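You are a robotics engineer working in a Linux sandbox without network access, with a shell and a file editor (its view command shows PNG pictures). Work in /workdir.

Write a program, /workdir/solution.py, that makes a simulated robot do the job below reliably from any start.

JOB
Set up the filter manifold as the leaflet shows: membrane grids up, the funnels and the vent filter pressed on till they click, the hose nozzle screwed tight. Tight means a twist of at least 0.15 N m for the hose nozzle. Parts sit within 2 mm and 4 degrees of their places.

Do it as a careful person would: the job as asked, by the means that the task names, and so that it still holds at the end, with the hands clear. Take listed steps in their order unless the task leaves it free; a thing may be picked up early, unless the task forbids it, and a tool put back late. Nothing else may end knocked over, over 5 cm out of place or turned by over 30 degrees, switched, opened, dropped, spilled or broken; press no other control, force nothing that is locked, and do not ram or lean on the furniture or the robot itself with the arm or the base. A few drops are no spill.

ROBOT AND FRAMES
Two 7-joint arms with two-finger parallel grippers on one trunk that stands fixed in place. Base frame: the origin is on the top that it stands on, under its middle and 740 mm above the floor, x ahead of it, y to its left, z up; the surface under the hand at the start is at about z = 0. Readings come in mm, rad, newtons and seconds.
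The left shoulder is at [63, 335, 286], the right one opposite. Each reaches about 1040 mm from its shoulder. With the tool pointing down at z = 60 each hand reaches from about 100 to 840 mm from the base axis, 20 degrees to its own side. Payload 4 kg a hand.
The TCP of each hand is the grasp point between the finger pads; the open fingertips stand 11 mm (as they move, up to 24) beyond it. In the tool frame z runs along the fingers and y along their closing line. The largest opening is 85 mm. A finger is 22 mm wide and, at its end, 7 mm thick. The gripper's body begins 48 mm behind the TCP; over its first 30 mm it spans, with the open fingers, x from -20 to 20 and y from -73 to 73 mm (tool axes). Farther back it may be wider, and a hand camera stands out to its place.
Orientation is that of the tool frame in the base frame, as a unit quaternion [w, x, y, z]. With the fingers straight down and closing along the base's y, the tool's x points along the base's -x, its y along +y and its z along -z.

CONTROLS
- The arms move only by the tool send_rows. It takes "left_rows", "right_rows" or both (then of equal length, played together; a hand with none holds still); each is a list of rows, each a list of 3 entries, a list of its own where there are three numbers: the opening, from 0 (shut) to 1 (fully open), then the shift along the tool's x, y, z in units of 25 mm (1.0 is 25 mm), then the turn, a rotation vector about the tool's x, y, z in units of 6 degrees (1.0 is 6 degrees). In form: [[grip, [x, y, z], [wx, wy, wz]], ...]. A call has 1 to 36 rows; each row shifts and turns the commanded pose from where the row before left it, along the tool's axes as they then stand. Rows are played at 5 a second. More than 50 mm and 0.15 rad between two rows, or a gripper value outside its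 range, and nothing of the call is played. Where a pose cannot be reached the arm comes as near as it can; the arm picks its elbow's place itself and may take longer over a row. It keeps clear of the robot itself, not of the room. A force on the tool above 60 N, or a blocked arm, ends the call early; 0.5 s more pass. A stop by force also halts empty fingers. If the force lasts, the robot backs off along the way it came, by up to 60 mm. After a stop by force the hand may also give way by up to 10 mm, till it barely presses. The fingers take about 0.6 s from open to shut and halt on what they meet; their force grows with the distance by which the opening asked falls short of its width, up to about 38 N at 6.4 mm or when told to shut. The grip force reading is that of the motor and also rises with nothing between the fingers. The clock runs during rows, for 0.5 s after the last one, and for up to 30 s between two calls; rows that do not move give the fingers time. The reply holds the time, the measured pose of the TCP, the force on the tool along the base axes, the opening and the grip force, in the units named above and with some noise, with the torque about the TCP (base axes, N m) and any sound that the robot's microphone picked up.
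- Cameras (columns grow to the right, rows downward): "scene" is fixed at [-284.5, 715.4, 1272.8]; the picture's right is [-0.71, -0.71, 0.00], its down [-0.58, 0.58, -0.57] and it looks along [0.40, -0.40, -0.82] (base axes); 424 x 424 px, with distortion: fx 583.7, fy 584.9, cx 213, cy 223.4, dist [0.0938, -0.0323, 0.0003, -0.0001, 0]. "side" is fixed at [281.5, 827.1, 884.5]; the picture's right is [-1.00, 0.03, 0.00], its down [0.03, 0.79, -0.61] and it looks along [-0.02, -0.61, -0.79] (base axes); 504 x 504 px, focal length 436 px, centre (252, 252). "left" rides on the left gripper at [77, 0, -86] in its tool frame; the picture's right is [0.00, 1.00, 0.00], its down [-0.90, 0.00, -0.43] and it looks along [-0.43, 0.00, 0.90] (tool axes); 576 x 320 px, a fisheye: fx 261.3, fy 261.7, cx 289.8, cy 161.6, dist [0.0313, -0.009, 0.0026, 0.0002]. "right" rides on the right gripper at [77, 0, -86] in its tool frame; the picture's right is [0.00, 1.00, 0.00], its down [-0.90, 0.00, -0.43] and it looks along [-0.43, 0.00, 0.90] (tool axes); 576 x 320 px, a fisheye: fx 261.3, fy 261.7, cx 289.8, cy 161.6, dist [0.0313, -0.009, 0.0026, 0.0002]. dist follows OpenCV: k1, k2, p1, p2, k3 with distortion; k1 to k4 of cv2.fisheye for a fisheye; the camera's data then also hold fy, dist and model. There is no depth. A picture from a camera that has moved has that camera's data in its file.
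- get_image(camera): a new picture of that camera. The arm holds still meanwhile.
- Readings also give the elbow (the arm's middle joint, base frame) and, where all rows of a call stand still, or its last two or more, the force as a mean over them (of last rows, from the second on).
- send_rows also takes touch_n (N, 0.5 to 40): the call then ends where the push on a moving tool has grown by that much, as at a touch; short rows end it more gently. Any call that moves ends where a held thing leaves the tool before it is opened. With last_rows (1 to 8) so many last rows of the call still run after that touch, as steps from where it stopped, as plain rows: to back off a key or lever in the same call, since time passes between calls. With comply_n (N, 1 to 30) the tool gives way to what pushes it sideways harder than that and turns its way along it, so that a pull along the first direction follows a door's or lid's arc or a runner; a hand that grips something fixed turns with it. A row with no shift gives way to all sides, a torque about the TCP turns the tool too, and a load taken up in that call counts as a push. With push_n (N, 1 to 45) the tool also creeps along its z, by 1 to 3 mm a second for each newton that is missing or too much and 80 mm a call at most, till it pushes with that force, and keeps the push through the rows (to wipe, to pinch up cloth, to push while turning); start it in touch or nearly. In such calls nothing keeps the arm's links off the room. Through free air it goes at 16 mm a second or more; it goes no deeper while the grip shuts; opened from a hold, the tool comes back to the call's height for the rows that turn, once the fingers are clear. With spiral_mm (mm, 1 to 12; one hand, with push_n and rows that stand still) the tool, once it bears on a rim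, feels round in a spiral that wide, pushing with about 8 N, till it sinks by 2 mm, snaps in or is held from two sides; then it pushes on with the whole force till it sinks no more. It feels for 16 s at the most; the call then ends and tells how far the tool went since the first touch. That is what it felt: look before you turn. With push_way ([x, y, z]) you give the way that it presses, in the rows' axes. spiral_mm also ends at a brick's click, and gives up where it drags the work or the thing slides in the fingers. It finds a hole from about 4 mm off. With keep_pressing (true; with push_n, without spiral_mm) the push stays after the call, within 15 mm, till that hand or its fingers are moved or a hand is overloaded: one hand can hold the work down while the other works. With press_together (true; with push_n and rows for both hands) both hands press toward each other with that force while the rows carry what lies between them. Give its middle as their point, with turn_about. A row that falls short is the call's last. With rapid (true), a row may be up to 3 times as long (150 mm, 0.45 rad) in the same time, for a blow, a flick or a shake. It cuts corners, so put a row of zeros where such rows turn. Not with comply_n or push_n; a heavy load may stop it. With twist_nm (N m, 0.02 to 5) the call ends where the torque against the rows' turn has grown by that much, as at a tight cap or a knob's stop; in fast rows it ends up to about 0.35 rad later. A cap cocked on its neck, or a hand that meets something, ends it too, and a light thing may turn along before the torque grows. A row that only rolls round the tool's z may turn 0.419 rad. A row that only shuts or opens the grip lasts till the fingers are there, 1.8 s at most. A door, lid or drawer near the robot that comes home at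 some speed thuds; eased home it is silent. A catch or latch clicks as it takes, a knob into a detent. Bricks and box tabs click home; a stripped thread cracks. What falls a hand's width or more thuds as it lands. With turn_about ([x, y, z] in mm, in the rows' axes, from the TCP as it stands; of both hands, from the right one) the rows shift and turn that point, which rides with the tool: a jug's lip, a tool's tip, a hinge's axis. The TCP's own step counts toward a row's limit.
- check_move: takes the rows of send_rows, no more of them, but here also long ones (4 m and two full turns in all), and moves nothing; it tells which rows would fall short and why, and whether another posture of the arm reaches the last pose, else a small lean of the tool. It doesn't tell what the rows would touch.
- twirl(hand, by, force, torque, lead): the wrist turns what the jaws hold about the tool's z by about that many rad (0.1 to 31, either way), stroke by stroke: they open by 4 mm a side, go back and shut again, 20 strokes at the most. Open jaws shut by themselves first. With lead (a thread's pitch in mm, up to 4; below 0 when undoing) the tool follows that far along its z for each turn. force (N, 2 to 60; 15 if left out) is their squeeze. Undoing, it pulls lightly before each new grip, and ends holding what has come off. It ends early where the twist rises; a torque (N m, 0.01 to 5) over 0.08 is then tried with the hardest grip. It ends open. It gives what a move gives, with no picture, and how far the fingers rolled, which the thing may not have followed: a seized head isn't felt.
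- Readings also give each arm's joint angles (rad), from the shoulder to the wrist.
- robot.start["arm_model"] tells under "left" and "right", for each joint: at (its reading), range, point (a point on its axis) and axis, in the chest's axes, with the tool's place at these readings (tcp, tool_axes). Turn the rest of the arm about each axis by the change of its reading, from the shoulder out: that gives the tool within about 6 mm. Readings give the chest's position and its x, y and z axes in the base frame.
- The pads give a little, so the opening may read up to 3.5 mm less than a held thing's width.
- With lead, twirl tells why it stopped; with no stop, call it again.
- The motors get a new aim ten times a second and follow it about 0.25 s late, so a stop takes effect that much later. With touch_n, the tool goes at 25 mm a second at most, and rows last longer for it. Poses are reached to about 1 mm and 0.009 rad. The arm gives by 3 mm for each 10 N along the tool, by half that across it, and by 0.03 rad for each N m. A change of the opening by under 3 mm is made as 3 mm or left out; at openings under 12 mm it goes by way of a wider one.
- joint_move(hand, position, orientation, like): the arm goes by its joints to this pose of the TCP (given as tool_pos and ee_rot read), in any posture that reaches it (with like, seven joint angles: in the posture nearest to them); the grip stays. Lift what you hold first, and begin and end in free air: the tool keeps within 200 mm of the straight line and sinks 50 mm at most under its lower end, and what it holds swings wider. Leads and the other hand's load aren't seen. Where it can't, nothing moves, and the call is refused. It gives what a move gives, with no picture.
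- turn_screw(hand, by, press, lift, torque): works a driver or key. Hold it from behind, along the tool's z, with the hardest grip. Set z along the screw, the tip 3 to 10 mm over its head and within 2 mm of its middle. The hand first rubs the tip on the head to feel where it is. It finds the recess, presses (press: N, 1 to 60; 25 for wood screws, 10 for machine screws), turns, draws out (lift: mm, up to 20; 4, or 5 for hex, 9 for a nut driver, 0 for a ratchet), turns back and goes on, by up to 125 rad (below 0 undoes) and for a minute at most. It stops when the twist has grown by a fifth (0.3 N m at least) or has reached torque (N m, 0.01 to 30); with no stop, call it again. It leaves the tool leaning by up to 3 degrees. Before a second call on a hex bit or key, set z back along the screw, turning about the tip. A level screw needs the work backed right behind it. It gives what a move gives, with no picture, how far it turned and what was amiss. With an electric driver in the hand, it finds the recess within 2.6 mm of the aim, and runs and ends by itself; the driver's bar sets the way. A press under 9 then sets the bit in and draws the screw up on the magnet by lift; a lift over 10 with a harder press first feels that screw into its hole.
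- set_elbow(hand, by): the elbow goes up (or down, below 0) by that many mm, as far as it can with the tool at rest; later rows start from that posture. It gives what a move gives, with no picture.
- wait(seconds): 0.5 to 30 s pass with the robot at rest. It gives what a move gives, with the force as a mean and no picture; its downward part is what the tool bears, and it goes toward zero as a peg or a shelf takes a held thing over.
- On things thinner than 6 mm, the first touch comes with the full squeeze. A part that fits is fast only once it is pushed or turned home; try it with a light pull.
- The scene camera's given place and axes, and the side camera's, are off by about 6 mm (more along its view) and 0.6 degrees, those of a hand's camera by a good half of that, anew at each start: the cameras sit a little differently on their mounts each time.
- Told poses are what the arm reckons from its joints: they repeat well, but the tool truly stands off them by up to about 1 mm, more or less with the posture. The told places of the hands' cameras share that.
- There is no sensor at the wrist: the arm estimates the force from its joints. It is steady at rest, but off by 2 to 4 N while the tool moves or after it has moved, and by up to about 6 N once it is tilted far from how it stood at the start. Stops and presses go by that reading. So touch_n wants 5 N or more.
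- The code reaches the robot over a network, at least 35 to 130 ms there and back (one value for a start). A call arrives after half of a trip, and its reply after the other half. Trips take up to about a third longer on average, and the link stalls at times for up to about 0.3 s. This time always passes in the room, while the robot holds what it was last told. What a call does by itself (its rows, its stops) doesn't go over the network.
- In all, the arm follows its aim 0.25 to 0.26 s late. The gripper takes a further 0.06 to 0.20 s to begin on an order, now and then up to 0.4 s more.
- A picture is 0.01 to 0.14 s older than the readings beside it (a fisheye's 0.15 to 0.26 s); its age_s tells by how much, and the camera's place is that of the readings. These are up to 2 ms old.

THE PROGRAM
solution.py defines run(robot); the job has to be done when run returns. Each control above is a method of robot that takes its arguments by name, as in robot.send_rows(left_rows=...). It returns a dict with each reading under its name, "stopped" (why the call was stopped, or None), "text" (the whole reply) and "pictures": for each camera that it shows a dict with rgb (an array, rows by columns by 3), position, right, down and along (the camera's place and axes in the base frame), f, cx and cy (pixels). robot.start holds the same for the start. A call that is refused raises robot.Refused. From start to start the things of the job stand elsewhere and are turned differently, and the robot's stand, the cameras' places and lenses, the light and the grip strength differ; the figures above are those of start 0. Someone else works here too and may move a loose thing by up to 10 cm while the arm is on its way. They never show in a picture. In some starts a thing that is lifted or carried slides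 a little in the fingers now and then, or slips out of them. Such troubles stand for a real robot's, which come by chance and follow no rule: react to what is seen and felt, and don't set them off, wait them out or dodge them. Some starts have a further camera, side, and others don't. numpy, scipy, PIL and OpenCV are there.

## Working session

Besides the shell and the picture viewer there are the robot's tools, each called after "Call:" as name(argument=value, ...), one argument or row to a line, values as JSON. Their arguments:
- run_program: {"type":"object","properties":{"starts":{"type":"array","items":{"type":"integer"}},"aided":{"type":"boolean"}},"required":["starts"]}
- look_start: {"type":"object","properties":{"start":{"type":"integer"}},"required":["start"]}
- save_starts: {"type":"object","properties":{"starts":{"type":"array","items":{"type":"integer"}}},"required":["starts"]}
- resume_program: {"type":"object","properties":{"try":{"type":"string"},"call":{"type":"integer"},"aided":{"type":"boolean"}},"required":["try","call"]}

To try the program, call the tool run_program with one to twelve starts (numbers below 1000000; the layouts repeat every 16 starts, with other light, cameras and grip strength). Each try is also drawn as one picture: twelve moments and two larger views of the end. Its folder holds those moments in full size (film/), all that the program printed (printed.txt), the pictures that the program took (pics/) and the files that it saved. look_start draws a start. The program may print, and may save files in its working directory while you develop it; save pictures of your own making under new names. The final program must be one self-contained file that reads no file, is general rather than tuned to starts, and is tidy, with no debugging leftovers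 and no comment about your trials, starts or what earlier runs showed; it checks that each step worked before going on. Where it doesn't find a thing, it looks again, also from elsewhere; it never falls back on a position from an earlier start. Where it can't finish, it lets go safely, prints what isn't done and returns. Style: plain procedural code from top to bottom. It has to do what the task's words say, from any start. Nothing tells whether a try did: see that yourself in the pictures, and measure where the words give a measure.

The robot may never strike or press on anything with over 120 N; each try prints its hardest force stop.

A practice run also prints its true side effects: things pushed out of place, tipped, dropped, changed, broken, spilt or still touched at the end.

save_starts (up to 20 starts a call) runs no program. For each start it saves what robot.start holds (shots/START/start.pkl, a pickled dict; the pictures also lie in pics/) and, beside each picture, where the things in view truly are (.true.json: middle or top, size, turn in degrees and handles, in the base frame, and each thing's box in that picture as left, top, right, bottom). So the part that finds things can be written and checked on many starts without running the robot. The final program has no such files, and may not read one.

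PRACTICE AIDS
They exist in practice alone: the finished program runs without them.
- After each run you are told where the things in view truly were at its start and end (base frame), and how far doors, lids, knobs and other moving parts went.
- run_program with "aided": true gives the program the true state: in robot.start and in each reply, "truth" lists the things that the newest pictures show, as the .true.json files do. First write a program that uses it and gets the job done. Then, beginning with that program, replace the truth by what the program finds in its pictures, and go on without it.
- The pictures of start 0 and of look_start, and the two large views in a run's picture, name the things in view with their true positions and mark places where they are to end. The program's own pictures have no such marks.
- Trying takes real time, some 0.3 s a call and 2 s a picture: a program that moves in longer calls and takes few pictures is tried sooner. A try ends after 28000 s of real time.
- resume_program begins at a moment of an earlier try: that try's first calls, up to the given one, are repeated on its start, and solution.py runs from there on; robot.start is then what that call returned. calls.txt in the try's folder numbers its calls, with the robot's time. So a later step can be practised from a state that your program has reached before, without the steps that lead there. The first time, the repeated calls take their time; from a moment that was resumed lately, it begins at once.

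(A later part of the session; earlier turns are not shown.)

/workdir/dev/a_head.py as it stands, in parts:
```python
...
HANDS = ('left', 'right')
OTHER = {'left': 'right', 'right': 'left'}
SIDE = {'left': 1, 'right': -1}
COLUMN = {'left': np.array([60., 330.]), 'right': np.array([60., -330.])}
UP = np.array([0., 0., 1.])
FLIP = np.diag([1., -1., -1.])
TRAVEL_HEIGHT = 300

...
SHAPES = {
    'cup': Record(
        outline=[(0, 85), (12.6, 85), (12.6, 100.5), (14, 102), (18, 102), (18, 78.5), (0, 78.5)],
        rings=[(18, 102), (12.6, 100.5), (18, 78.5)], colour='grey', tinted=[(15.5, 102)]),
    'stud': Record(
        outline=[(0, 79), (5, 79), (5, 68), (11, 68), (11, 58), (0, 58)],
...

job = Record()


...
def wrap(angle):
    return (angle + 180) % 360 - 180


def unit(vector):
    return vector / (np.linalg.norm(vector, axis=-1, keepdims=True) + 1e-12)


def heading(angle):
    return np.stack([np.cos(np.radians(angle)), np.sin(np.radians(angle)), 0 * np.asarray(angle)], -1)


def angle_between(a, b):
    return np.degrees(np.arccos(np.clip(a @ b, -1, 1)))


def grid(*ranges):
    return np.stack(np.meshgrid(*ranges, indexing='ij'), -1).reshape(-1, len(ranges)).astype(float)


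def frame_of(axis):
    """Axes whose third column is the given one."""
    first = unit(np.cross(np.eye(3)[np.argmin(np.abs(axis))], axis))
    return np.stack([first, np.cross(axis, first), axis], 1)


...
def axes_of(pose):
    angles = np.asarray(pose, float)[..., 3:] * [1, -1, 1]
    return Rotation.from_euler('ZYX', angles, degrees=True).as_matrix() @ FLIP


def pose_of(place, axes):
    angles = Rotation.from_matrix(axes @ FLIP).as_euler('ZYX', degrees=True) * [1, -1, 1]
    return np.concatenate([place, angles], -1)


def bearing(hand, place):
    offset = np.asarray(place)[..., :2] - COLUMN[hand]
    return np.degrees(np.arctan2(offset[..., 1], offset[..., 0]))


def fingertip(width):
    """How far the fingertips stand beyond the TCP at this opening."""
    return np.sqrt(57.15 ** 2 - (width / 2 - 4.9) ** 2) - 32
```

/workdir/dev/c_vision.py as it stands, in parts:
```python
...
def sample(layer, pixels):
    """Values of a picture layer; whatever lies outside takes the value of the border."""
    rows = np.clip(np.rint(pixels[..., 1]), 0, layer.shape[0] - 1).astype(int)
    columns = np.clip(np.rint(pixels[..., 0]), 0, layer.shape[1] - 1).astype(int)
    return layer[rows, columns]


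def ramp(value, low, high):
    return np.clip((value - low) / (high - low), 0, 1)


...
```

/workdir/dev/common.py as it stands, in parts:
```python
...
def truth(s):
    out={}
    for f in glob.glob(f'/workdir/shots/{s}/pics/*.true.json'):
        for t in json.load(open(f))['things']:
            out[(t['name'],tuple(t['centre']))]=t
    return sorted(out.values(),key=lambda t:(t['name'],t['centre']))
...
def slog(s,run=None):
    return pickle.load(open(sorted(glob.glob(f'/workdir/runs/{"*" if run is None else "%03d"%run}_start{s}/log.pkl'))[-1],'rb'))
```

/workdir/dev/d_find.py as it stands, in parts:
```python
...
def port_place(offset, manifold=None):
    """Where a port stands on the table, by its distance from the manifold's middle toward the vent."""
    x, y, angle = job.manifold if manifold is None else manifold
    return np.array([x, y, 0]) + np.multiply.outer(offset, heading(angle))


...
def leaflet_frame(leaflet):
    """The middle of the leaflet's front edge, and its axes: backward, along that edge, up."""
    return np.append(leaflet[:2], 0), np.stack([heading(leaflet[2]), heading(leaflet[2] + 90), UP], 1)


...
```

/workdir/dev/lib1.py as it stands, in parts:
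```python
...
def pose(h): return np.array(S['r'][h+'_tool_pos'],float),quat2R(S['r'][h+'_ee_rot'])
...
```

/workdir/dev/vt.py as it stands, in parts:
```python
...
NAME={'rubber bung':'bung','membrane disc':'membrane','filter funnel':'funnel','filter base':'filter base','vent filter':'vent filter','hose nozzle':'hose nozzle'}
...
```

```bash
cd /workdir/dev; python - <<'E'
s=open('a_head.py').read()
s=s.replace('''def frame_of(axis):
    """Axes whose third column is the given one."""
    first = unit(np.cross(np.eye(3)[np.argmin(np.abs(axis))], axis))
    return np.stack([first, np.cross(axis, first), axis], 1)
''','''def frame_of(axis):
    """The base axes, tipped the shortest way till their z lies along the given axis."""
    hinge = unit(np.cross(UP, axis) + [1e-7, 0, 0])
    return Rotation.from_rotvec(hinge * angle_between(axis, UP), degrees=True).as_matrix()
''')
s=s.replace('''job = Record()
''','''# width: across the gripped band; band: the heights of that band; low: the lowest place for a
# fingertip; stands: the foot's height where the part is laid out; entry and seat: the foot's
# height where it meets its support and where it is home; lean: the most that the tool may lean
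# against its axis; clear: the least score that counts as seeing it.
PARTS = {
    'hose nozzle': Record(width=28, band=(0, 16), low=2, stands=0, entry=79, seat=68, lean=40, clear=0.4),
    'vent filter': Record(width=38, band=(17, 27), low=15, stands=5, entry=76, seat=63, lean=40, clear=0.4),
    'bung': Record(width=35, band=(15, 30), low=17, stands=0, entry=102, seat=86, lean=48, clear=0.4),
    'filter base': Record(width=48, band=(32, 46), low=27, stands=5, entry=116, seat=88, lean=48, clear=0.45),
    'membrane': Record(width=40, band=(0, 6), low=2, stands=22, entry=134, seat=131, lean=8, clear=0.7),
    'funnel': Record(width=57, band=(42, 68), low=42, stands=0, entry=137, seat=127, lean=48, clear=0.4),
}

# Ports go by their distance from the manifold's middle toward the vent.
PORTS = {-165: 'stud', -100: 'cup', 0: 'cup', 100: 'cup', 165: 'socket'}
STACKS = {'stud': ['hose nozzle'], 'socket': ['vent filter'], 'cup': ['bung', 'filter base', 'membrane', 'funnel']}

job = Record()
''')
open('a_head.py','w').write(s)
E
cat > b_motion.py <<'E'


# ---------------------------------------------------------------- moving

def reading(hand, name):
    return np.array(job.reply[f'{hand}_{name}'], float)


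def tool_pose(hand):
    axes = Rotation.from_quat(np.roll(reading(hand, 'ee_rot'), -1)).as_matrix()
    return pose_of(reading(hand, 'tool_pos'), axes)


def shifted(pose, shift):
    return pose + np.concatenate([shift, 0 * shift], -1)


def gap_to(hand, goal):
    gap = goal - tool_pose(hand)
    return np.append(gap[:3], wrap(gap[3:]))


def still_rows(hand, count):
    return [[job.opening[hand] / 85, [0, 0, 0], [0, 0, 0]]] * count


def rows_through(hand, poses, step):
    """Rows that follow the line through the poses, in steps of at most so many mm and 7 degrees."""
    change = np.diff(poses, axis=0)
    effort = np.maximum(np.linalg.norm(change[:, :3], axis=1) / step, np.linalg.norm(change[:, 3:], axis=1) / 7)
    total = np.append(0, np.cumsum(effort + 1e-9))
    marks = np.linspace(0, total[-1], int(total[-1]) + 2)
    poses = np.stack([np.interp(marks, total, column) for column in np.transpose(poses)], 1)
    axes = axes_of(poses)
    shifts = np.einsum('nij,ni->nj', axes[:-1], np.diff(poses[:, :3], axis=0)) / 25
    turns = Rotation.from_matrix(axes[:-1].transpose(0, 2, 1) @ axes[1:]).as_rotvec(degrees=True) / 6
    return [[job.opening[hand] / 85, shift.tolist(), turn.tolist()] for shift, turn in zip(shifts, turns)]


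def rows_to(hand, goals, step):
    poses = np.vstack([tool_pose(hand), goals])
    poses[:, 3:] = np.unwrap(poses[:, 3:], period=360, axis=0)
    return rows_through(hand, poses, step)


def send(hand, rows, **options):
    """Plays the rows; gives why they were stopped, or None."""
    for first in range(0, len(rows), 36):
        job.reply = job.robot.send_rows(**{f'{hand}_rows': rows[first:first + 36]}, **options)
        job.clicked |= any(sound in job.reply['text'] for sound in ('snap', 'click'))
        if job.reply['stopped']:
            break
    return job.reply['stopped']


def move(hand, goals, step=20, **options):
    return send(hand, rows_to(hand, goals, step) + still_rows(hand, 1), **options)


def settle(hand, goal):
    """Goes to the pose and works off what the joints leave of the way."""
    stopped = move(hand, goal, 10)
    for _ in range(5):
        gap = gap_to(hand, goal)
        if stopped or (np.hypot(gap[0], gap[1]) < 0.35 and abs(gap[2]) < 0.6 and np.abs(gap[4:]).max() < 0.5):
            break
        stopped = move(hand, tool_pose(hand) + 0.6 * gap)
    return stopped


def set_opening(hand, width):
    job.opening[hand] = float(np.clip(width, 0, 85))
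    send(hand, still_rows(hand, 2))


def natural_joints(hand, poses):
    """The joint angles that reach the poses with the elbow at its highest, and the arm's span."""
    axes = axes_of(poses)
    wrist = poses[..., :3] - 309.5 * axes[..., 2]
    out, rise = np.linalg.norm(wrist[..., :2] - COLUMN[hand], axis=-1), wrist[..., 2] - 286
    span = np.hypot(out, rise)
    elbow = np.degrees(np.arccos(np.clip((span ** 2 - 421 ** 2 - 314 ** 2) / (2 * 421 * 314), -1, 1)))
    inner = np.arccos(np.clip((span ** 2 + 421 ** 2 - 314 ** 2) / (2 * 421 * span), -1, 1))
    shoulder, swing = np.degrees(np.arctan2(out, rise) - inner), bearing(hand, wrist)
    forearm = Rotation.from_euler('ZY', np.stack([swing, shoulder + elbow], -1), degrees=True).as_matrix()
    rest = np.swapaxes(forearm, -1, -2) @ axes * [-1, -1, 1]
    first, bend, roll = np.degrees([np.arctan2(rest[..., 1, 2], rest[..., 0, 2]), np.arccos(rest[..., 2, 2].clip(-1, 1)),
                                    np.arctan2(rest[..., 2, 1], -rest[..., 2, 0])])
    side = SIDE[hand]
    return np.stack([-side * swing, shoulder, 0 * swing, elbow, side * first, bend, side * roll], -1), span


def raise_elbow(hand):
    """Turning the tool swings the elbow aside; this brings it back up."""
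    highest = 286 + 421 * np.cos(np.radians(natural_joints(hand, tool_pose(hand))[0][1]))
    sag = highest - reading(hand, 'elbow')[2]
    if sag > 25:
        job.reply = job.robot.set_elbow(hand=hand, by=float(sag - 5))


def crossing(hand, start, goal):
    """Poses from start to goal that keep off the columns and the mast and don't wind the wrist up."""
    goal, joints = np.array(goal, float), np.degrees(reading(hand, 'joint angles'))
    wound = -SIDE[hand] * (joints[4] + joints[6])
    wound += wrap(start[3] - bearing(hand, start) - wound)
    goal[3] = start[3] - wound - bearing(hand, start) + bearing(hand, goal) + wrap(goal[3] - bearing(hand, goal))
    poses = np.linspace(start, goal, 60)
    for centre in (*COLUMN.values(), np.zeros(2)):
        offset = poses[:, :2] - centre
        gap = np.linalg.norm(offset, axis=1)
        wanted = np.maximum(gap, np.minimum(200, np.linspace(gap[0], gap[-1], len(gap))))
        poses[:, :2] = centre + offset * (wanted / gap)[:, None]
    return poses


def overhead(pose):
    """The way up from a pose near the work: back along the tool, then straight up."""
    axes = axes_of(pose)
    back = np.clip((TRAVEL_HEIGHT - pose[..., 2:3]) / -axes[..., 2, 2:], 0, 140)
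    clear = shifted(pose, -back * axes[..., 2])
    return np.stack([clear, shifted(clear, np.maximum(TRAVEL_HEIGHT - clear[..., 2:3], 0) * UP)])


def travel(hand, goal):
    """Goes up, across and down to the pose; gives why it was stopped, or None."""
    if job.busy == OTHER[hand]:
        park(OTHER[hand])
    job.busy = hand
    start, goal = tool_pose(hand), np.array(goal, float)
    up, down = overhead(start), np.vstack([overhead(goal)[::-1], goal])
    across = crossing(hand, up[-1], down[0])
    down[:, 3] = across[-1, 3]
    stopped = send(hand, rows_through(hand, np.vstack([start, up, across]), 40))
    if not stopped:
        raise_elbow(hand)
        stopped = move(hand, down, 35)
    if not stopped and np.abs(gap_to(hand, goal)).max() > 8:
        return 'fell short'
    return stopped


def park(hand):
    job.busy = None
    travel(hand, [170, SIDE[hand] * 620, 330, SIDE[hand] * 70, 0, 0])
    job.busy = None
E
cat > e_plan.py <<'E'


# ---------------------------------------------------------------- choosing grips

def hand_spheres(width):
    """The hand as spheres (x, y, z, radius) in the tool frame, open round a part of this width."""
    half, tip = width / 2 + SPARE / 2, fingertip(width)
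    finger = np.vstack([grid([-11, 0, 11], [width / 2, half + 7], tip - np.arange(0, 38, 12), [0]),
                        grid([-4, 4], [half + 7], [tip - 26], [8]), grid([-4, 4], [half + 18], [tip - 48], [15]),
                        grid([0], [20, 0.4 * half + 37], [-68], [22])])
    body = [(0, 0, -105, 43), (-32, 0, -100, 28), (77, 0, -86, 22), (50, 0, -110, 24), (55, 22, -165, 36),
            (55, -22, -165, 36), *((0, 0, -back, 50) for back in range(150, 320, 40))]
    return np.vstack([finger, finger * [1, -1, 1, 1], body])


def box_distance(points, low, high):
    outside = np.maximum(np.array(low) - points, points - np.array(high))
    return np.linalg.norm(np.maximum(outside, 0), axis=-1) + np.minimum(outside.max(-1), 0)


def post_distance(points, centre, radius, bottom, top):
    across = np.stack([np.linalg.norm(points[..., :2] - centre[:2], axis=-1), points[..., 2]], -1)
    return box_distance(across, [-radius, bottom], [radius, top])


def thing_distance(points, thing):
    outline = np.array(SHAPES[thing.kind].outline)
    solid = np.ones((220, 80), np.uint8)
    cv2.fillPoly(solid, [np.rint(outline + [0, 50]).astype(np.int32)], 0)
    local = (points - thing.foot) @ frame_of(thing.axis)
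    cut = np.stack([np.hypot(local[..., 0], local[..., 1]), local[..., 2] + 50], -1)
    return sample(cv2.distanceTransform(solid, cv2.DIST_L2, 5), cut) + box_distance(cut, [0, 0], [79, 219]).clip(0)


def leaflet_distance(points):
    corner, axes = leaflet_frame(job.leaflet)
    local = (points - corner) @ axes
    slope = 0.59 * local[..., 2] - 0.81 * local[..., 0]
    return np.maximum(slope, box_distance(local, [0, -220, 0], [200, 220, 270])) - 5


def fixture_distances(points):
    """Distances from the points to the robot's posts, the leaflet, the manifold and the parts' stands."""
    for column in COLUMN.values():
        yield np.minimum(post_distance(points, column, 50, -50, 900), post_distance(points, column, 68, 215, 350))
    yield np.min([post_distance(points, np.zeros(2), 53, -50, 88), post_distance(points, np.zeros(2), 22, 0, 1500),
                  box_distance(points, [-150, -30, 85], [76, 30, 112])], axis=0)
    yield leaflet_distance(points)
    local = np.abs((points - port_place(0)) @ Rotation.from_euler('z', job.manifold[2], degrees=True).as_matrix())
    yield np.min([box_distance(local, [-9, -9, -9], [200, 15, 63]), box_distance(local, [192, -9, -9], [208, 50, 30]),
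                  box_distance(local, [192, -9, -9], [208, 34, 70])], axis=0)
    if job.stands:
        yield np.min([post_distance(points, stand, 40, -50, stand[2]) for stand in job.stands], axis=0)


def way_in(poses, rise):
    """Poses along the way between these grip poses and the travel height."""
    hover = shifted(poses, rise * UP)
    clear, high = overhead(hover)
    return np.stack([poses, (poses + hover) / 2, hover, (hover + clear) / 2, clear, high], 1)


def costs_of(hand, poses, width, rise, ignored):
    """How awkward each grip pose is for the arm and how tight for the hand; infinite where it won't do."""
    costs = np.full(len(poses), np.inf)
    axes = axes_of(poses)
    usable = np.flatnonzero((np.abs(axes[:, 2, 1]) < 0.25) & (axes[:, 2, 2] < -0.45))
    if not len(usable):
        return costs
    ways = way_in(poses[usable], rise)
    joints, span = natural_joints(hand, ways.reshape(-1, 6))
    joints, span = np.abs(joints).reshape(len(ways), -1, 7).max(1), span.reshape(len(ways), -1)
    wound = np.abs(wrap(ways[:, -1, 3] - bearing(hand, ways[:, -1])))
    strain = np.stack([(300 - span.min(1)) / 44, (span.max(1) - 590) / 130, (joints[:, 4] - 50) / 70,
                       (joints[:, 5] - 90) / 22, (joints[:, 6] - 80) / 75, (wound - 80) / 70], 1).clip(0)
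    for refused_hand, refused in job.refused:
        same = (np.linalg.norm(ways[:, 0, :3] - refused[:3], axis=1) < 15) & (
            np.abs(wrap(ways[:, 0, 3:] - refused[3:])) < [25, 6, 6]).all(1)
        strain[same & (refused_hand == hand)] = 2
    fit = strain.max(1) < 1
    if not fit.any():
        return costs
    usable, ways, total = usable[fit], ways[fit], 2 * (strain[fit] ** 2).sum(1)
    spheres = hand_spheres(width)
    turned = spheres[:, :3] @ axes[usable].transpose(0, 2, 1)
    points = ways[:, :, None, :3] + turned[:, None]
    near = [thing for thing in job.things if np.linalg.norm(thing.foot[:2] - poses[0, :2]) < 280
            and not any(thing is other for other in ignored)]
    total[(points[..., 2] - spheres[:, 3]).min(axis=(1, 2)) < 1] = np.inf
    for distances in [*fixture_distances(points), *(thing_distance(points, thing) for thing in near)]:
        room = (distances - spheres[:, 3]).min(axis=(1, 2))
        total += np.where(room < 1, np.inf, 8 * ramp(room, 8, 1) ** 2 + 2 * ramp(room, 25, 5) ** 2)
    costs[usable] = total
    return costs


def grip_on(kind, lean):
    """The tool's pose in the part's frame: the pads cross its axis within the band, at this lean."""
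    part, sine, cosine = PARTS[kind], np.sin(np.radians(lean)), np.cos(np.radians(lean))
    tip_height = part.low + 11 * abs(sine)
    crossing_height = (max(tip_height, part.band[0]) + part.band[1]) / 2
    depth = fingertip(part.width) - (crossing_height - tip_height) / cosine
    return np.array([-depth * sine, 0, crossing_height + depth * cosine, 0, lean, 0])


def poses_for(grip, foot, axis, spins):
    """Where the tool stands for this grip on a part at foot and axis, spun about that axis."""
    frames = frame_of(axis) @ Rotation.from_euler('z', spins, degrees=True).as_matrix()
    return pose_of(foot + frames @ grip[:3], frames @ axes_of(grip))


def best_spin(hand, kind, grip, foot, axis, rise, ignored, stroke=0):
    """The cost and the spin of the best way to hold a part here, with room for a clockwise stroke."""
    spins = np.degrees(np.arctan2(axis[1], axis[0])) + np.arange(0, 360, 15)
    costs = costs_of(hand, poses_for(grip, foot, axis, spins), PARTS[kind].width, rise, ignored)
    costs = np.max([np.roll(costs, steps) for steps in range(stroke // 15 + 1)], axis=0)
    return costs.min(), spins[costs.argmin()]


def best_seating(hand, kind, grip, support):
    part = PARTS[kind]
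    seat = np.append(support.foot[:2], part.seat)
    ignored = [thing for thing in job.things if thing.port == support.port]
    return best_spin(hand, kind, grip, seat, UP, part.entry - part.seat + 45, ignored, STROKE * (kind == 'hose nozzle'))


def plan_fitting(parts, support):
    """The easiest part, hand and grip for fitting one of these parts on the support, or None."""
    kind, plan = parts[0].kind, None
    for hand in HANDS:
        for lean in (0, -4, -8, 8, -16, 16, -24, 24, -32, 32, -40, 40, -48, 48):
            lean_cost = (abs(lean) / 16) ** 1.5 + 0.5 * (lean != 0)
            if abs(lean) > PARTS[kind].lean or (plan and lean_cost > plan.cost):
                continue
            grip = grip_on(kind, lean)
            seat_cost = best_seating(hand, kind, grip, support)[0] + lean_cost
            for part in parts if np.isfinite(seat_cost) else ():
                cost, spin = best_spin(hand, kind, grip, part.foot, part.axis, HOVER, [part])
                if cost + seat_cost < (plan.cost if plan else np.inf):
                    plan = Record(cost=cost + seat_cost, hand=hand, part=part, grip=grip, spin=spin)
    return plan
E
sed -i 's/^TRAVEL_HEIGHT = 300/TRAVEL_HEIGHT = 300\nHOVER = 55  # height over a grip from which the part is looked at\nSPARE = 14  # how much wider than a part the fingers open\nSTROKE = 90  # turn of one screwing stroke/' a_head.py
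cat > t9.py <<'E'
from vt import *
STAND={'filter base':26,'membrane':22,'vent filter':18}
for s in map(int,sys.argv[1:]):
    T=truth(s); m=[t for t in T if 'manif' in t['name']][0]; job.manifold=np.array([*m['centre'][:2],m['yaw']+180])
    V=[l[2]['truth'] for l in slog(s+16,9 if s<8 else 10) if l[0]=='get_image']; lt=[t for v in V for t in v if t['name']=='leaflet'][0]
    job.leaflet=np.array([*(np.array(lt['centre'])-96.5*heading(lt['yaw']+90))[:2],lt['yaw']+90])
    job.things=[Record(kind=NAME[t['name']],foot=np.array([*t['centre'][:2],PARTS[NAME[t['name']]].stands]),axis=UP,port=None) for t in T if t['name'] in NAME]
    job.stands=[np.array([*t.foot[:2],STAND[t.kind]]) for t in job.things if t.kind in STAND]; job.refused=[]
    job.things+=[Record(kind=k,foot=port_place(o),axis=UP,port=o) for o,k in PORTS.items()]
    out=[]; t0=time.time()
    for k in PARTS:
        for o,pk in PORTS.items():
            if k in STACKS[pk]:
                sup=[t for t in job.things if t.port==o][-1]; parts=[t for t in job.things if t.kind==k and t.port is None]
                p=plan_fitting(parts,sup)
                if p is None: out.append(k[:3]+':NONE'); continue
                out.append(f'{k[:3]}:{p.hand[0]}{p.grip[4]:.0f}/{p.cost:.0f}')
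                job.things=[t for t in job.things if t is not p.part]+[Record(kind=k,foot=np.append(sup.foot[:2],PARTS[k].seat),axis=UP,port=o)]
    print(s,*out,round(time.time()-t0))
E
export OMP_NUM_THREADS=1 OPENBLAS_NUM_THREADS=1; python t9.py $(seq 0 7) > /tmp/o1 & python t9.py $(seq 8 15) > /tmp/o2; wait; cat /tmp/o1 /tmp/o2
```

```text
0 hos:l16/8 ven:l-24/11 bun:l-4/1 bun:l-16/2 bun:l-32/4 fil:l0/2 fil:l0/2 fil:l-8/3 mem:r0/8 mem:r0/8 mem:r0/8 fun:l0/0 fun:r-16/2 fun:l-16/2 6
1 hos:l16/9 ven:l-24/11 bun:r-8/1 bun:r0/0 bun:r-8/2 fil:l0/3 fil:l-4/3 fil:l-8/3 mem:r0/8 mem:r0/8 mem:r0/8 fun:r0/0 fun:r-16/2 fun:l24/3 7
2 hos:r-16/7 ven:l-16/10 bun:l-8/1 bun:l-24/3 bun:r-24/5 fil:l0/2 fil:l0/2 fil:l0/3 mem:r0/8 mem:r0/8 mem:r0/8 fun:l0/0 fun:l0/0 fun:l0/1 7
3 hos:l16/9 ven:r-8/11 bun:r-8/1 bun:r0/0 bun:l-16/2 fil:l0/3 fil:l0/2 fil:l0/2 mem:r0/8 mem:r0/8 mem:r0/8 fun:r-8/1 fun:r-16/2 fun:r-24/3 7
4 hos:r-16/8 ven:l-8/9 bun:l-16/2 bun:l-16/2 bun:r-24/4 fil:l0/2 fil:l0/2 fil:l0/2 mem:r0/8 mem:r0/9 mem:r0/8 fun:l16/2 fun:r-16/2 fun:l-16/3 8
5 hos:l8/8 ven:l-24/12 bun:l-8/1 bun:l-24/2 bun:l-24/3 fil:l0/2 fil:l-4/3 fil:l-16/4 mem:r0/8 mem:r0/8 mem:r0/10 fun:l0/0 fun:l0/0 fun:l-16/3 6
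6 hos:r-8/9 ven:l-16/11 bun:l0/2 bun:l-24/3 bun:l-32/4 fil:l0/2 fil:l0/2 fil:l-8/3 mem:r0/8 mem:r0/8 mem:r-4/9 fun:l0/0 fun:l0/0 fun:l16/3 6
7 hos:r-8/9 ven:l-24/11 bun:l0/0 bun:l-8/2 bun:l-24/3 fil:l0/2 fil:l-8/3 fil:l-16/4 mem:r0/8 mem:r0/8 mem:r8/10 fun:l0/0 fun:l0/0 fun:l0/1 5
8 hos:r-16/8 ven:l-16/11 bun:l0/0 bun:l-8/1 bun:l-32/5 fil:l0/2 fil:l0/2 fil:l-8/3 mem:r0/8 mem:r0/8 mem:r0/8 fun:l0/0 fun:r-8/1 fun:l24/4 6
9 hos:NONE ven:r16/10 bun:r-16/2 bun:r0/1 bun:r-16/3 fil:l0/3 fil:l0/3 fil:l-4/3 mem:r-8/10 mem:r0/8 mem:r-4/9 fun:r-8/1 fun:r-16/2 fun:r-32/5 7
10 hos:r-16/7 ven:l-16/10 bun:r8/1 bun:r24/3 bun:r24/3 fil:l0/2 fil:l0/2 fil:l0/2 mem:r0/8 mem:r0/8 mem:r0/8 fun:r0/0 fun:l8/1 fun:r-32/4 7
11 hos:l16/7 ven:l-24/11 bun:r-8/2 bun:r-16/3 bun:r24/3 fil:l0/3 fil:l0/3 fil:l-4/3 mem:r0/8 mem:r0/8 mem:r0/8 fun:l8/1 fun:r-16/2 fun:l-16/3 8
12 hos:NONE ven:r8/10 bun:r-16/2 bun:l0/0 bun:r0/0 fil:l16/4 fil:l0/3 fil:l0/3 mem:r-8/9 mem:r0/8 mem:r0/8 fun:r0/1 fun:r-8/1 fun:r-16/2 7
13 hos:l8/8 ven:l-16/10 bun:l0/0 bun:l-8/1 bun:l-32/4 fil:l0/2 fil:l0/3 fil:l-8/3 mem:r0/8 mem:l0/8 mem:l0/9 fun:l0/0 fun:l0/0 fun:l8/2 6
14 hos:r-8/8 ven:l-24/11 bun:l0/0 bun:l0/0 bun:l-24/3 fil:l0/2 fil:l0/2 fil:l0/3 mem:r0/8 mem:r0/8 mem:r0/8 fun:l0/1 fun:l0/1 fun:l-16/3 6
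15 hos:r-8/8 ven:l-24/11 bun:l0/0 bun:l-4/1 bun:l-16/2 fil:l0/2 fil:l0/2 fil:l-8/4 mem:r0/8 mem:r0/8 mem:r0/8 fun:l0/0 fun:l0/0 fun:l16/3 5
```

```bash
cd /workdir; ls; ls dev runs; wc -l dev/*.py; cat dev/a_head.py
```

```text
dev
pics
runs
shots
solution.py
start0
v
dev:
a_head.py
b_motion.py
ba0.py
ba1.py
ba2.py
c_vision.py
cal.pkl
cam0.py
col.py
common.py
d_find.py
e_plan.py
hook.py
lay.py
lib0.py
lib1.py
t1.py
t2.py
t3.py
t4.py
t5.py
t6.py
t7.py
t8.py
t9.py
t_survey.py
t_survey2.py
vt.py
walls.py

runs:
002_start8
003_start8
004_start8
005_start8
006_start8
007_start8
008_start9
009_start16
009_start17
009_start18
009_start19
009_start20
009_start21
009_start22
009_start23
010_start24
010_start25
010_start26
010_start27
010_start28
010_start29
010_start30
010_start31
  127 dev/a_head.py
  145 dev/b_motion.py
   28 dev/ba0.py
   75 dev/ba1.py
   74 dev/ba2.py
  167 dev/c_vision.py
   20 dev/cam0.py
   17 dev/col.py
   33 dev/common.py
  133 dev/d_find.py
  141 dev/e_plan.py
   26 dev/hook.py
   20 dev/lay.py
   40 dev/lib0.py
  102 dev/lib1.py
   17 dev/t1.py
   14 dev/t2.py
   38 dev/t3.py
   15 dev/t4.py
    6 dev/t5.py
   16 dev/t6.py
   15 dev/t7.py
    9 dev/t8.py
   19 dev/t9.py
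   85 dev/t_survey.py
   97 dev/t_survey2.py
   24 dev/vt.py
   18 dev/walls.py
 1521 total
"""Sets up the filter manifold: hose nozzle, vent filter, bungs, bases, membranes, funnels.

Lengths are in mm and angles in degrees. A tool pose is [x, y, z, yaw, lean, roll]: yaw is the
heading of the hand's camera side, and a positive lean lifts that side. Every part is a body of
revolution, given by its foot (the middle of its underside) and its axis.
"""
from types import SimpleNamespace as Record

import cv2
import numpy as np
from scipy.optimize import least_squares
from scipy.spatial.transform import Rotation

HANDS = ('left', 'right')
OTHER = {'left': 'right', 'right': 'left'}
SIDE = {'left': 1, 'right': -1}
COLUMN = {'left': np.array([60., 330.]), 'right': np.array([60., -330.])}
UP = np.array([0., 0., 1.])
FLIP = np.diag([1., -1., -1.])
TRAVEL_HEIGHT = 300
HOVER = 55  # height over a grip from which the part is looked at
SPARE = 14  # how much wider than a part the fingers open
STROKE = 90  # turn of one screwing stroke

# outline: the cut through the body as (radius, height); rings: the circles that show as edges;
# tinted: circles that show its colour.
SHAPES = {
    'cup': Record(
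        outline=[(0, 85), (12.6, 85), (12.6, 100.5), (14, 102), (18, 102), (18, 78.5), (0, 78.5)],
        rings=[(18, 102), (12.6, 100.5), (18, 78.5)], colour='grey', tinted=[(15.5, 102)]),
    'stud': Record(
        outline=[(0, 79), (5, 79), (5, 68), (11, 68), (11, 58), (0, 58)],
        rings=[(5, 79), (11, 68)], colour='grey', tinted=[(3, 79), (8, 68)]),
    'socket': Record(
        outline=[(0, 63), (4.2, 63), (4.2, 74.5), (5.5, 76), (9.2, 76), (9.2, 58), (0, 58)],
        rings=[(9.2, 76), (4.3, 74.5)], colour='grey', tinted=[(7, 76)]),
    'hose nozzle': Record(
        outline=[(0, 30), (3.3, 30), (3.3, 42), (5.2, 42), (5.5, 20), (14, 16), (14, 0), (0, 0)],
        rings=[(14, 16), (14, 0), (5.2, 42), (3.3, 42)], colour='yellow', tinted=[(10, 8), (3, 27)]),
    'vent filter': Record(
        outline=[(0, 45), (3.3, 45), (3.3, 29), (19, 27), (19, 17), (3.3, 15), (3.3, 0), (0, 0)],
        rings=[(19, 27), (19, 17), (3.3, 45)], colour='yellow', tinted=[(16, 22)]),
    'bung': Record(
        outline=[(4.7, 0), (4.7, 29), (5.5, 30), (17.4, 30), (17.4, 15), (11.7, 15), (11.3, 0)],
        rings=[(17.4, 30), (5.1, 29.4), (17.3, 15.2), (11.3, 0), (4.7, 0)], colour='red', tinted=[(14, 22), (9, 7)]),
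    'filter base': Record(
        outline=[(0, 43), (21, 43), (21, 46), (23.9, 46), (23.9, 32), (4, 32), (4, 0), (0, 0)],
        rings=[(23.8, 46), (21, 45.8), (23.9, 32), (3.2, 43.4)], colour='white', tinted=[(20, 39), (10, 39)]),
    'membrane': Record(
        outline=[(0, 6), (20, 6), (20, 0), (0, 0)],
        rings=[(20, 6), (20, 0)], colour='white', tinted=[(17, 3), (8, 3)]),
    'funnel': Record(
        outline=[(0, 10.3), (27.3, 10.3), (28.5, 68), (27.1, 0), (0, 0)],
        rings=[(28.5, 68), (26.6, 68), (27.1, 0), (27.2, 10), (17.8, 10.3)], colour='grey', tinted=[(23, 20), (23, 45)]),
}

# width: across the gripped band; band: the heights of that band; low: the lowest place for a
# fingertip; stands: the foot's height where the part is laid out; entry and seat: the foot's
# height where it meets its support and where it is home; lean: the most that the tool may lean
# against its axis; clear: the least score that counts as seeing it.
PARTS = {
    'hose nozzle': Record(width=28, band=(0, 16), low=2, stands=0, entry=79, seat=68, lean=40, clear=0.4),
    'vent filter': Record(width=38, band=(17, 27), low=15, stands=5, entry=76, seat=63, lean=40, clear=0.4),
    'bung': Record(width=35, band=(15, 30), low=17, stands=0, entry=102, seat=86, lean=48, clear=0.4),
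    'filter base': Record(width=48, band=(32, 46), low=27, stands=5, entry=116, seat=88, lean=48, clear=0.45),
    'membrane': Record(width=40, band=(0, 6), low=2, stands=22, entry=134, seat=131, lean=8, clear=0.7),
    'funnel': Record(width=57, band=(42, 68), low=42, stands=0, entry=137, seat=127, lean=48, clear=0.4),
}

# Ports go by their distance from the manifold's middle toward the vent.
PORTS = {-165: 'stud', -100: 'cup', 0: 'cup', 100: 'cup', 165: 'socket'}
STACKS = {'stud': ['hose nozzle'], 'socket': ['vent filter'], 'cup': ['bung', 'filter base', 'membrane', 'funnel']}

job = Record()


# ---------------------------------------------------------------- geometry

def wrap(angle):
    return (angle + 180) % 360 - 180


def unit(vector):
    return vector / (np.linalg.norm(vector, axis=-1, keepdims=True) + 1e-12)


def heading(angle):
    return np.stack([np.cos(np.radians(angle)), np.sin(np.radians(angle)), 0 * np.asarray(angle)], -1)


def angle_between(a, b):
    return np.degrees(np.arccos(np.clip(a @ b, -1, 1)))


def grid(*ranges):
    return np.stack(np.meshgrid(*ranges, indexing='ij'), -1).reshape(-1, len(ranges)).astype(float)


def frame_of(axis):
    """The base axes, tipped the shortest way till their z lies along the given axis."""
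    hinge = unit(np.cross(UP, axis) + [1e-7, 0, 0])
    return Rotation.from_rotvec(hinge * angle_between(axis, UP), degrees=True).as_matrix()


def circles(rings, count):
    spokes = heading(np.arange(count) * 360 / count)
    return np.vstack([radius * spokes + height * UP for radius, height in rings])


def axes_of(pose):
    angles = np.asarray(pose, float)[..., 3:] * [1, -1, 1]
    return Rotation.from_euler('ZYX', angles, degrees=True).as_matrix() @ FLIP


def pose_of(place, axes):
    angles = Rotation.from_matrix(axes @ FLIP).as_euler('ZYX', degrees=True) * [1, -1, 1]
    return np.concatenate([place, angles], -1)


def bearing(hand, place):
    offset = np.asarray(place)[..., :2] - COLUMN[hand]
    return np.degrees(np.arctan2(offset[..., 1], offset[..., 0]))


def fingertip(width):
    """How far the fingertips stand beyond the TCP at this opening."""
    return np.sqrt(57.15 ** 2 - (width / 2 - 4.9) ** 2) - 32
```

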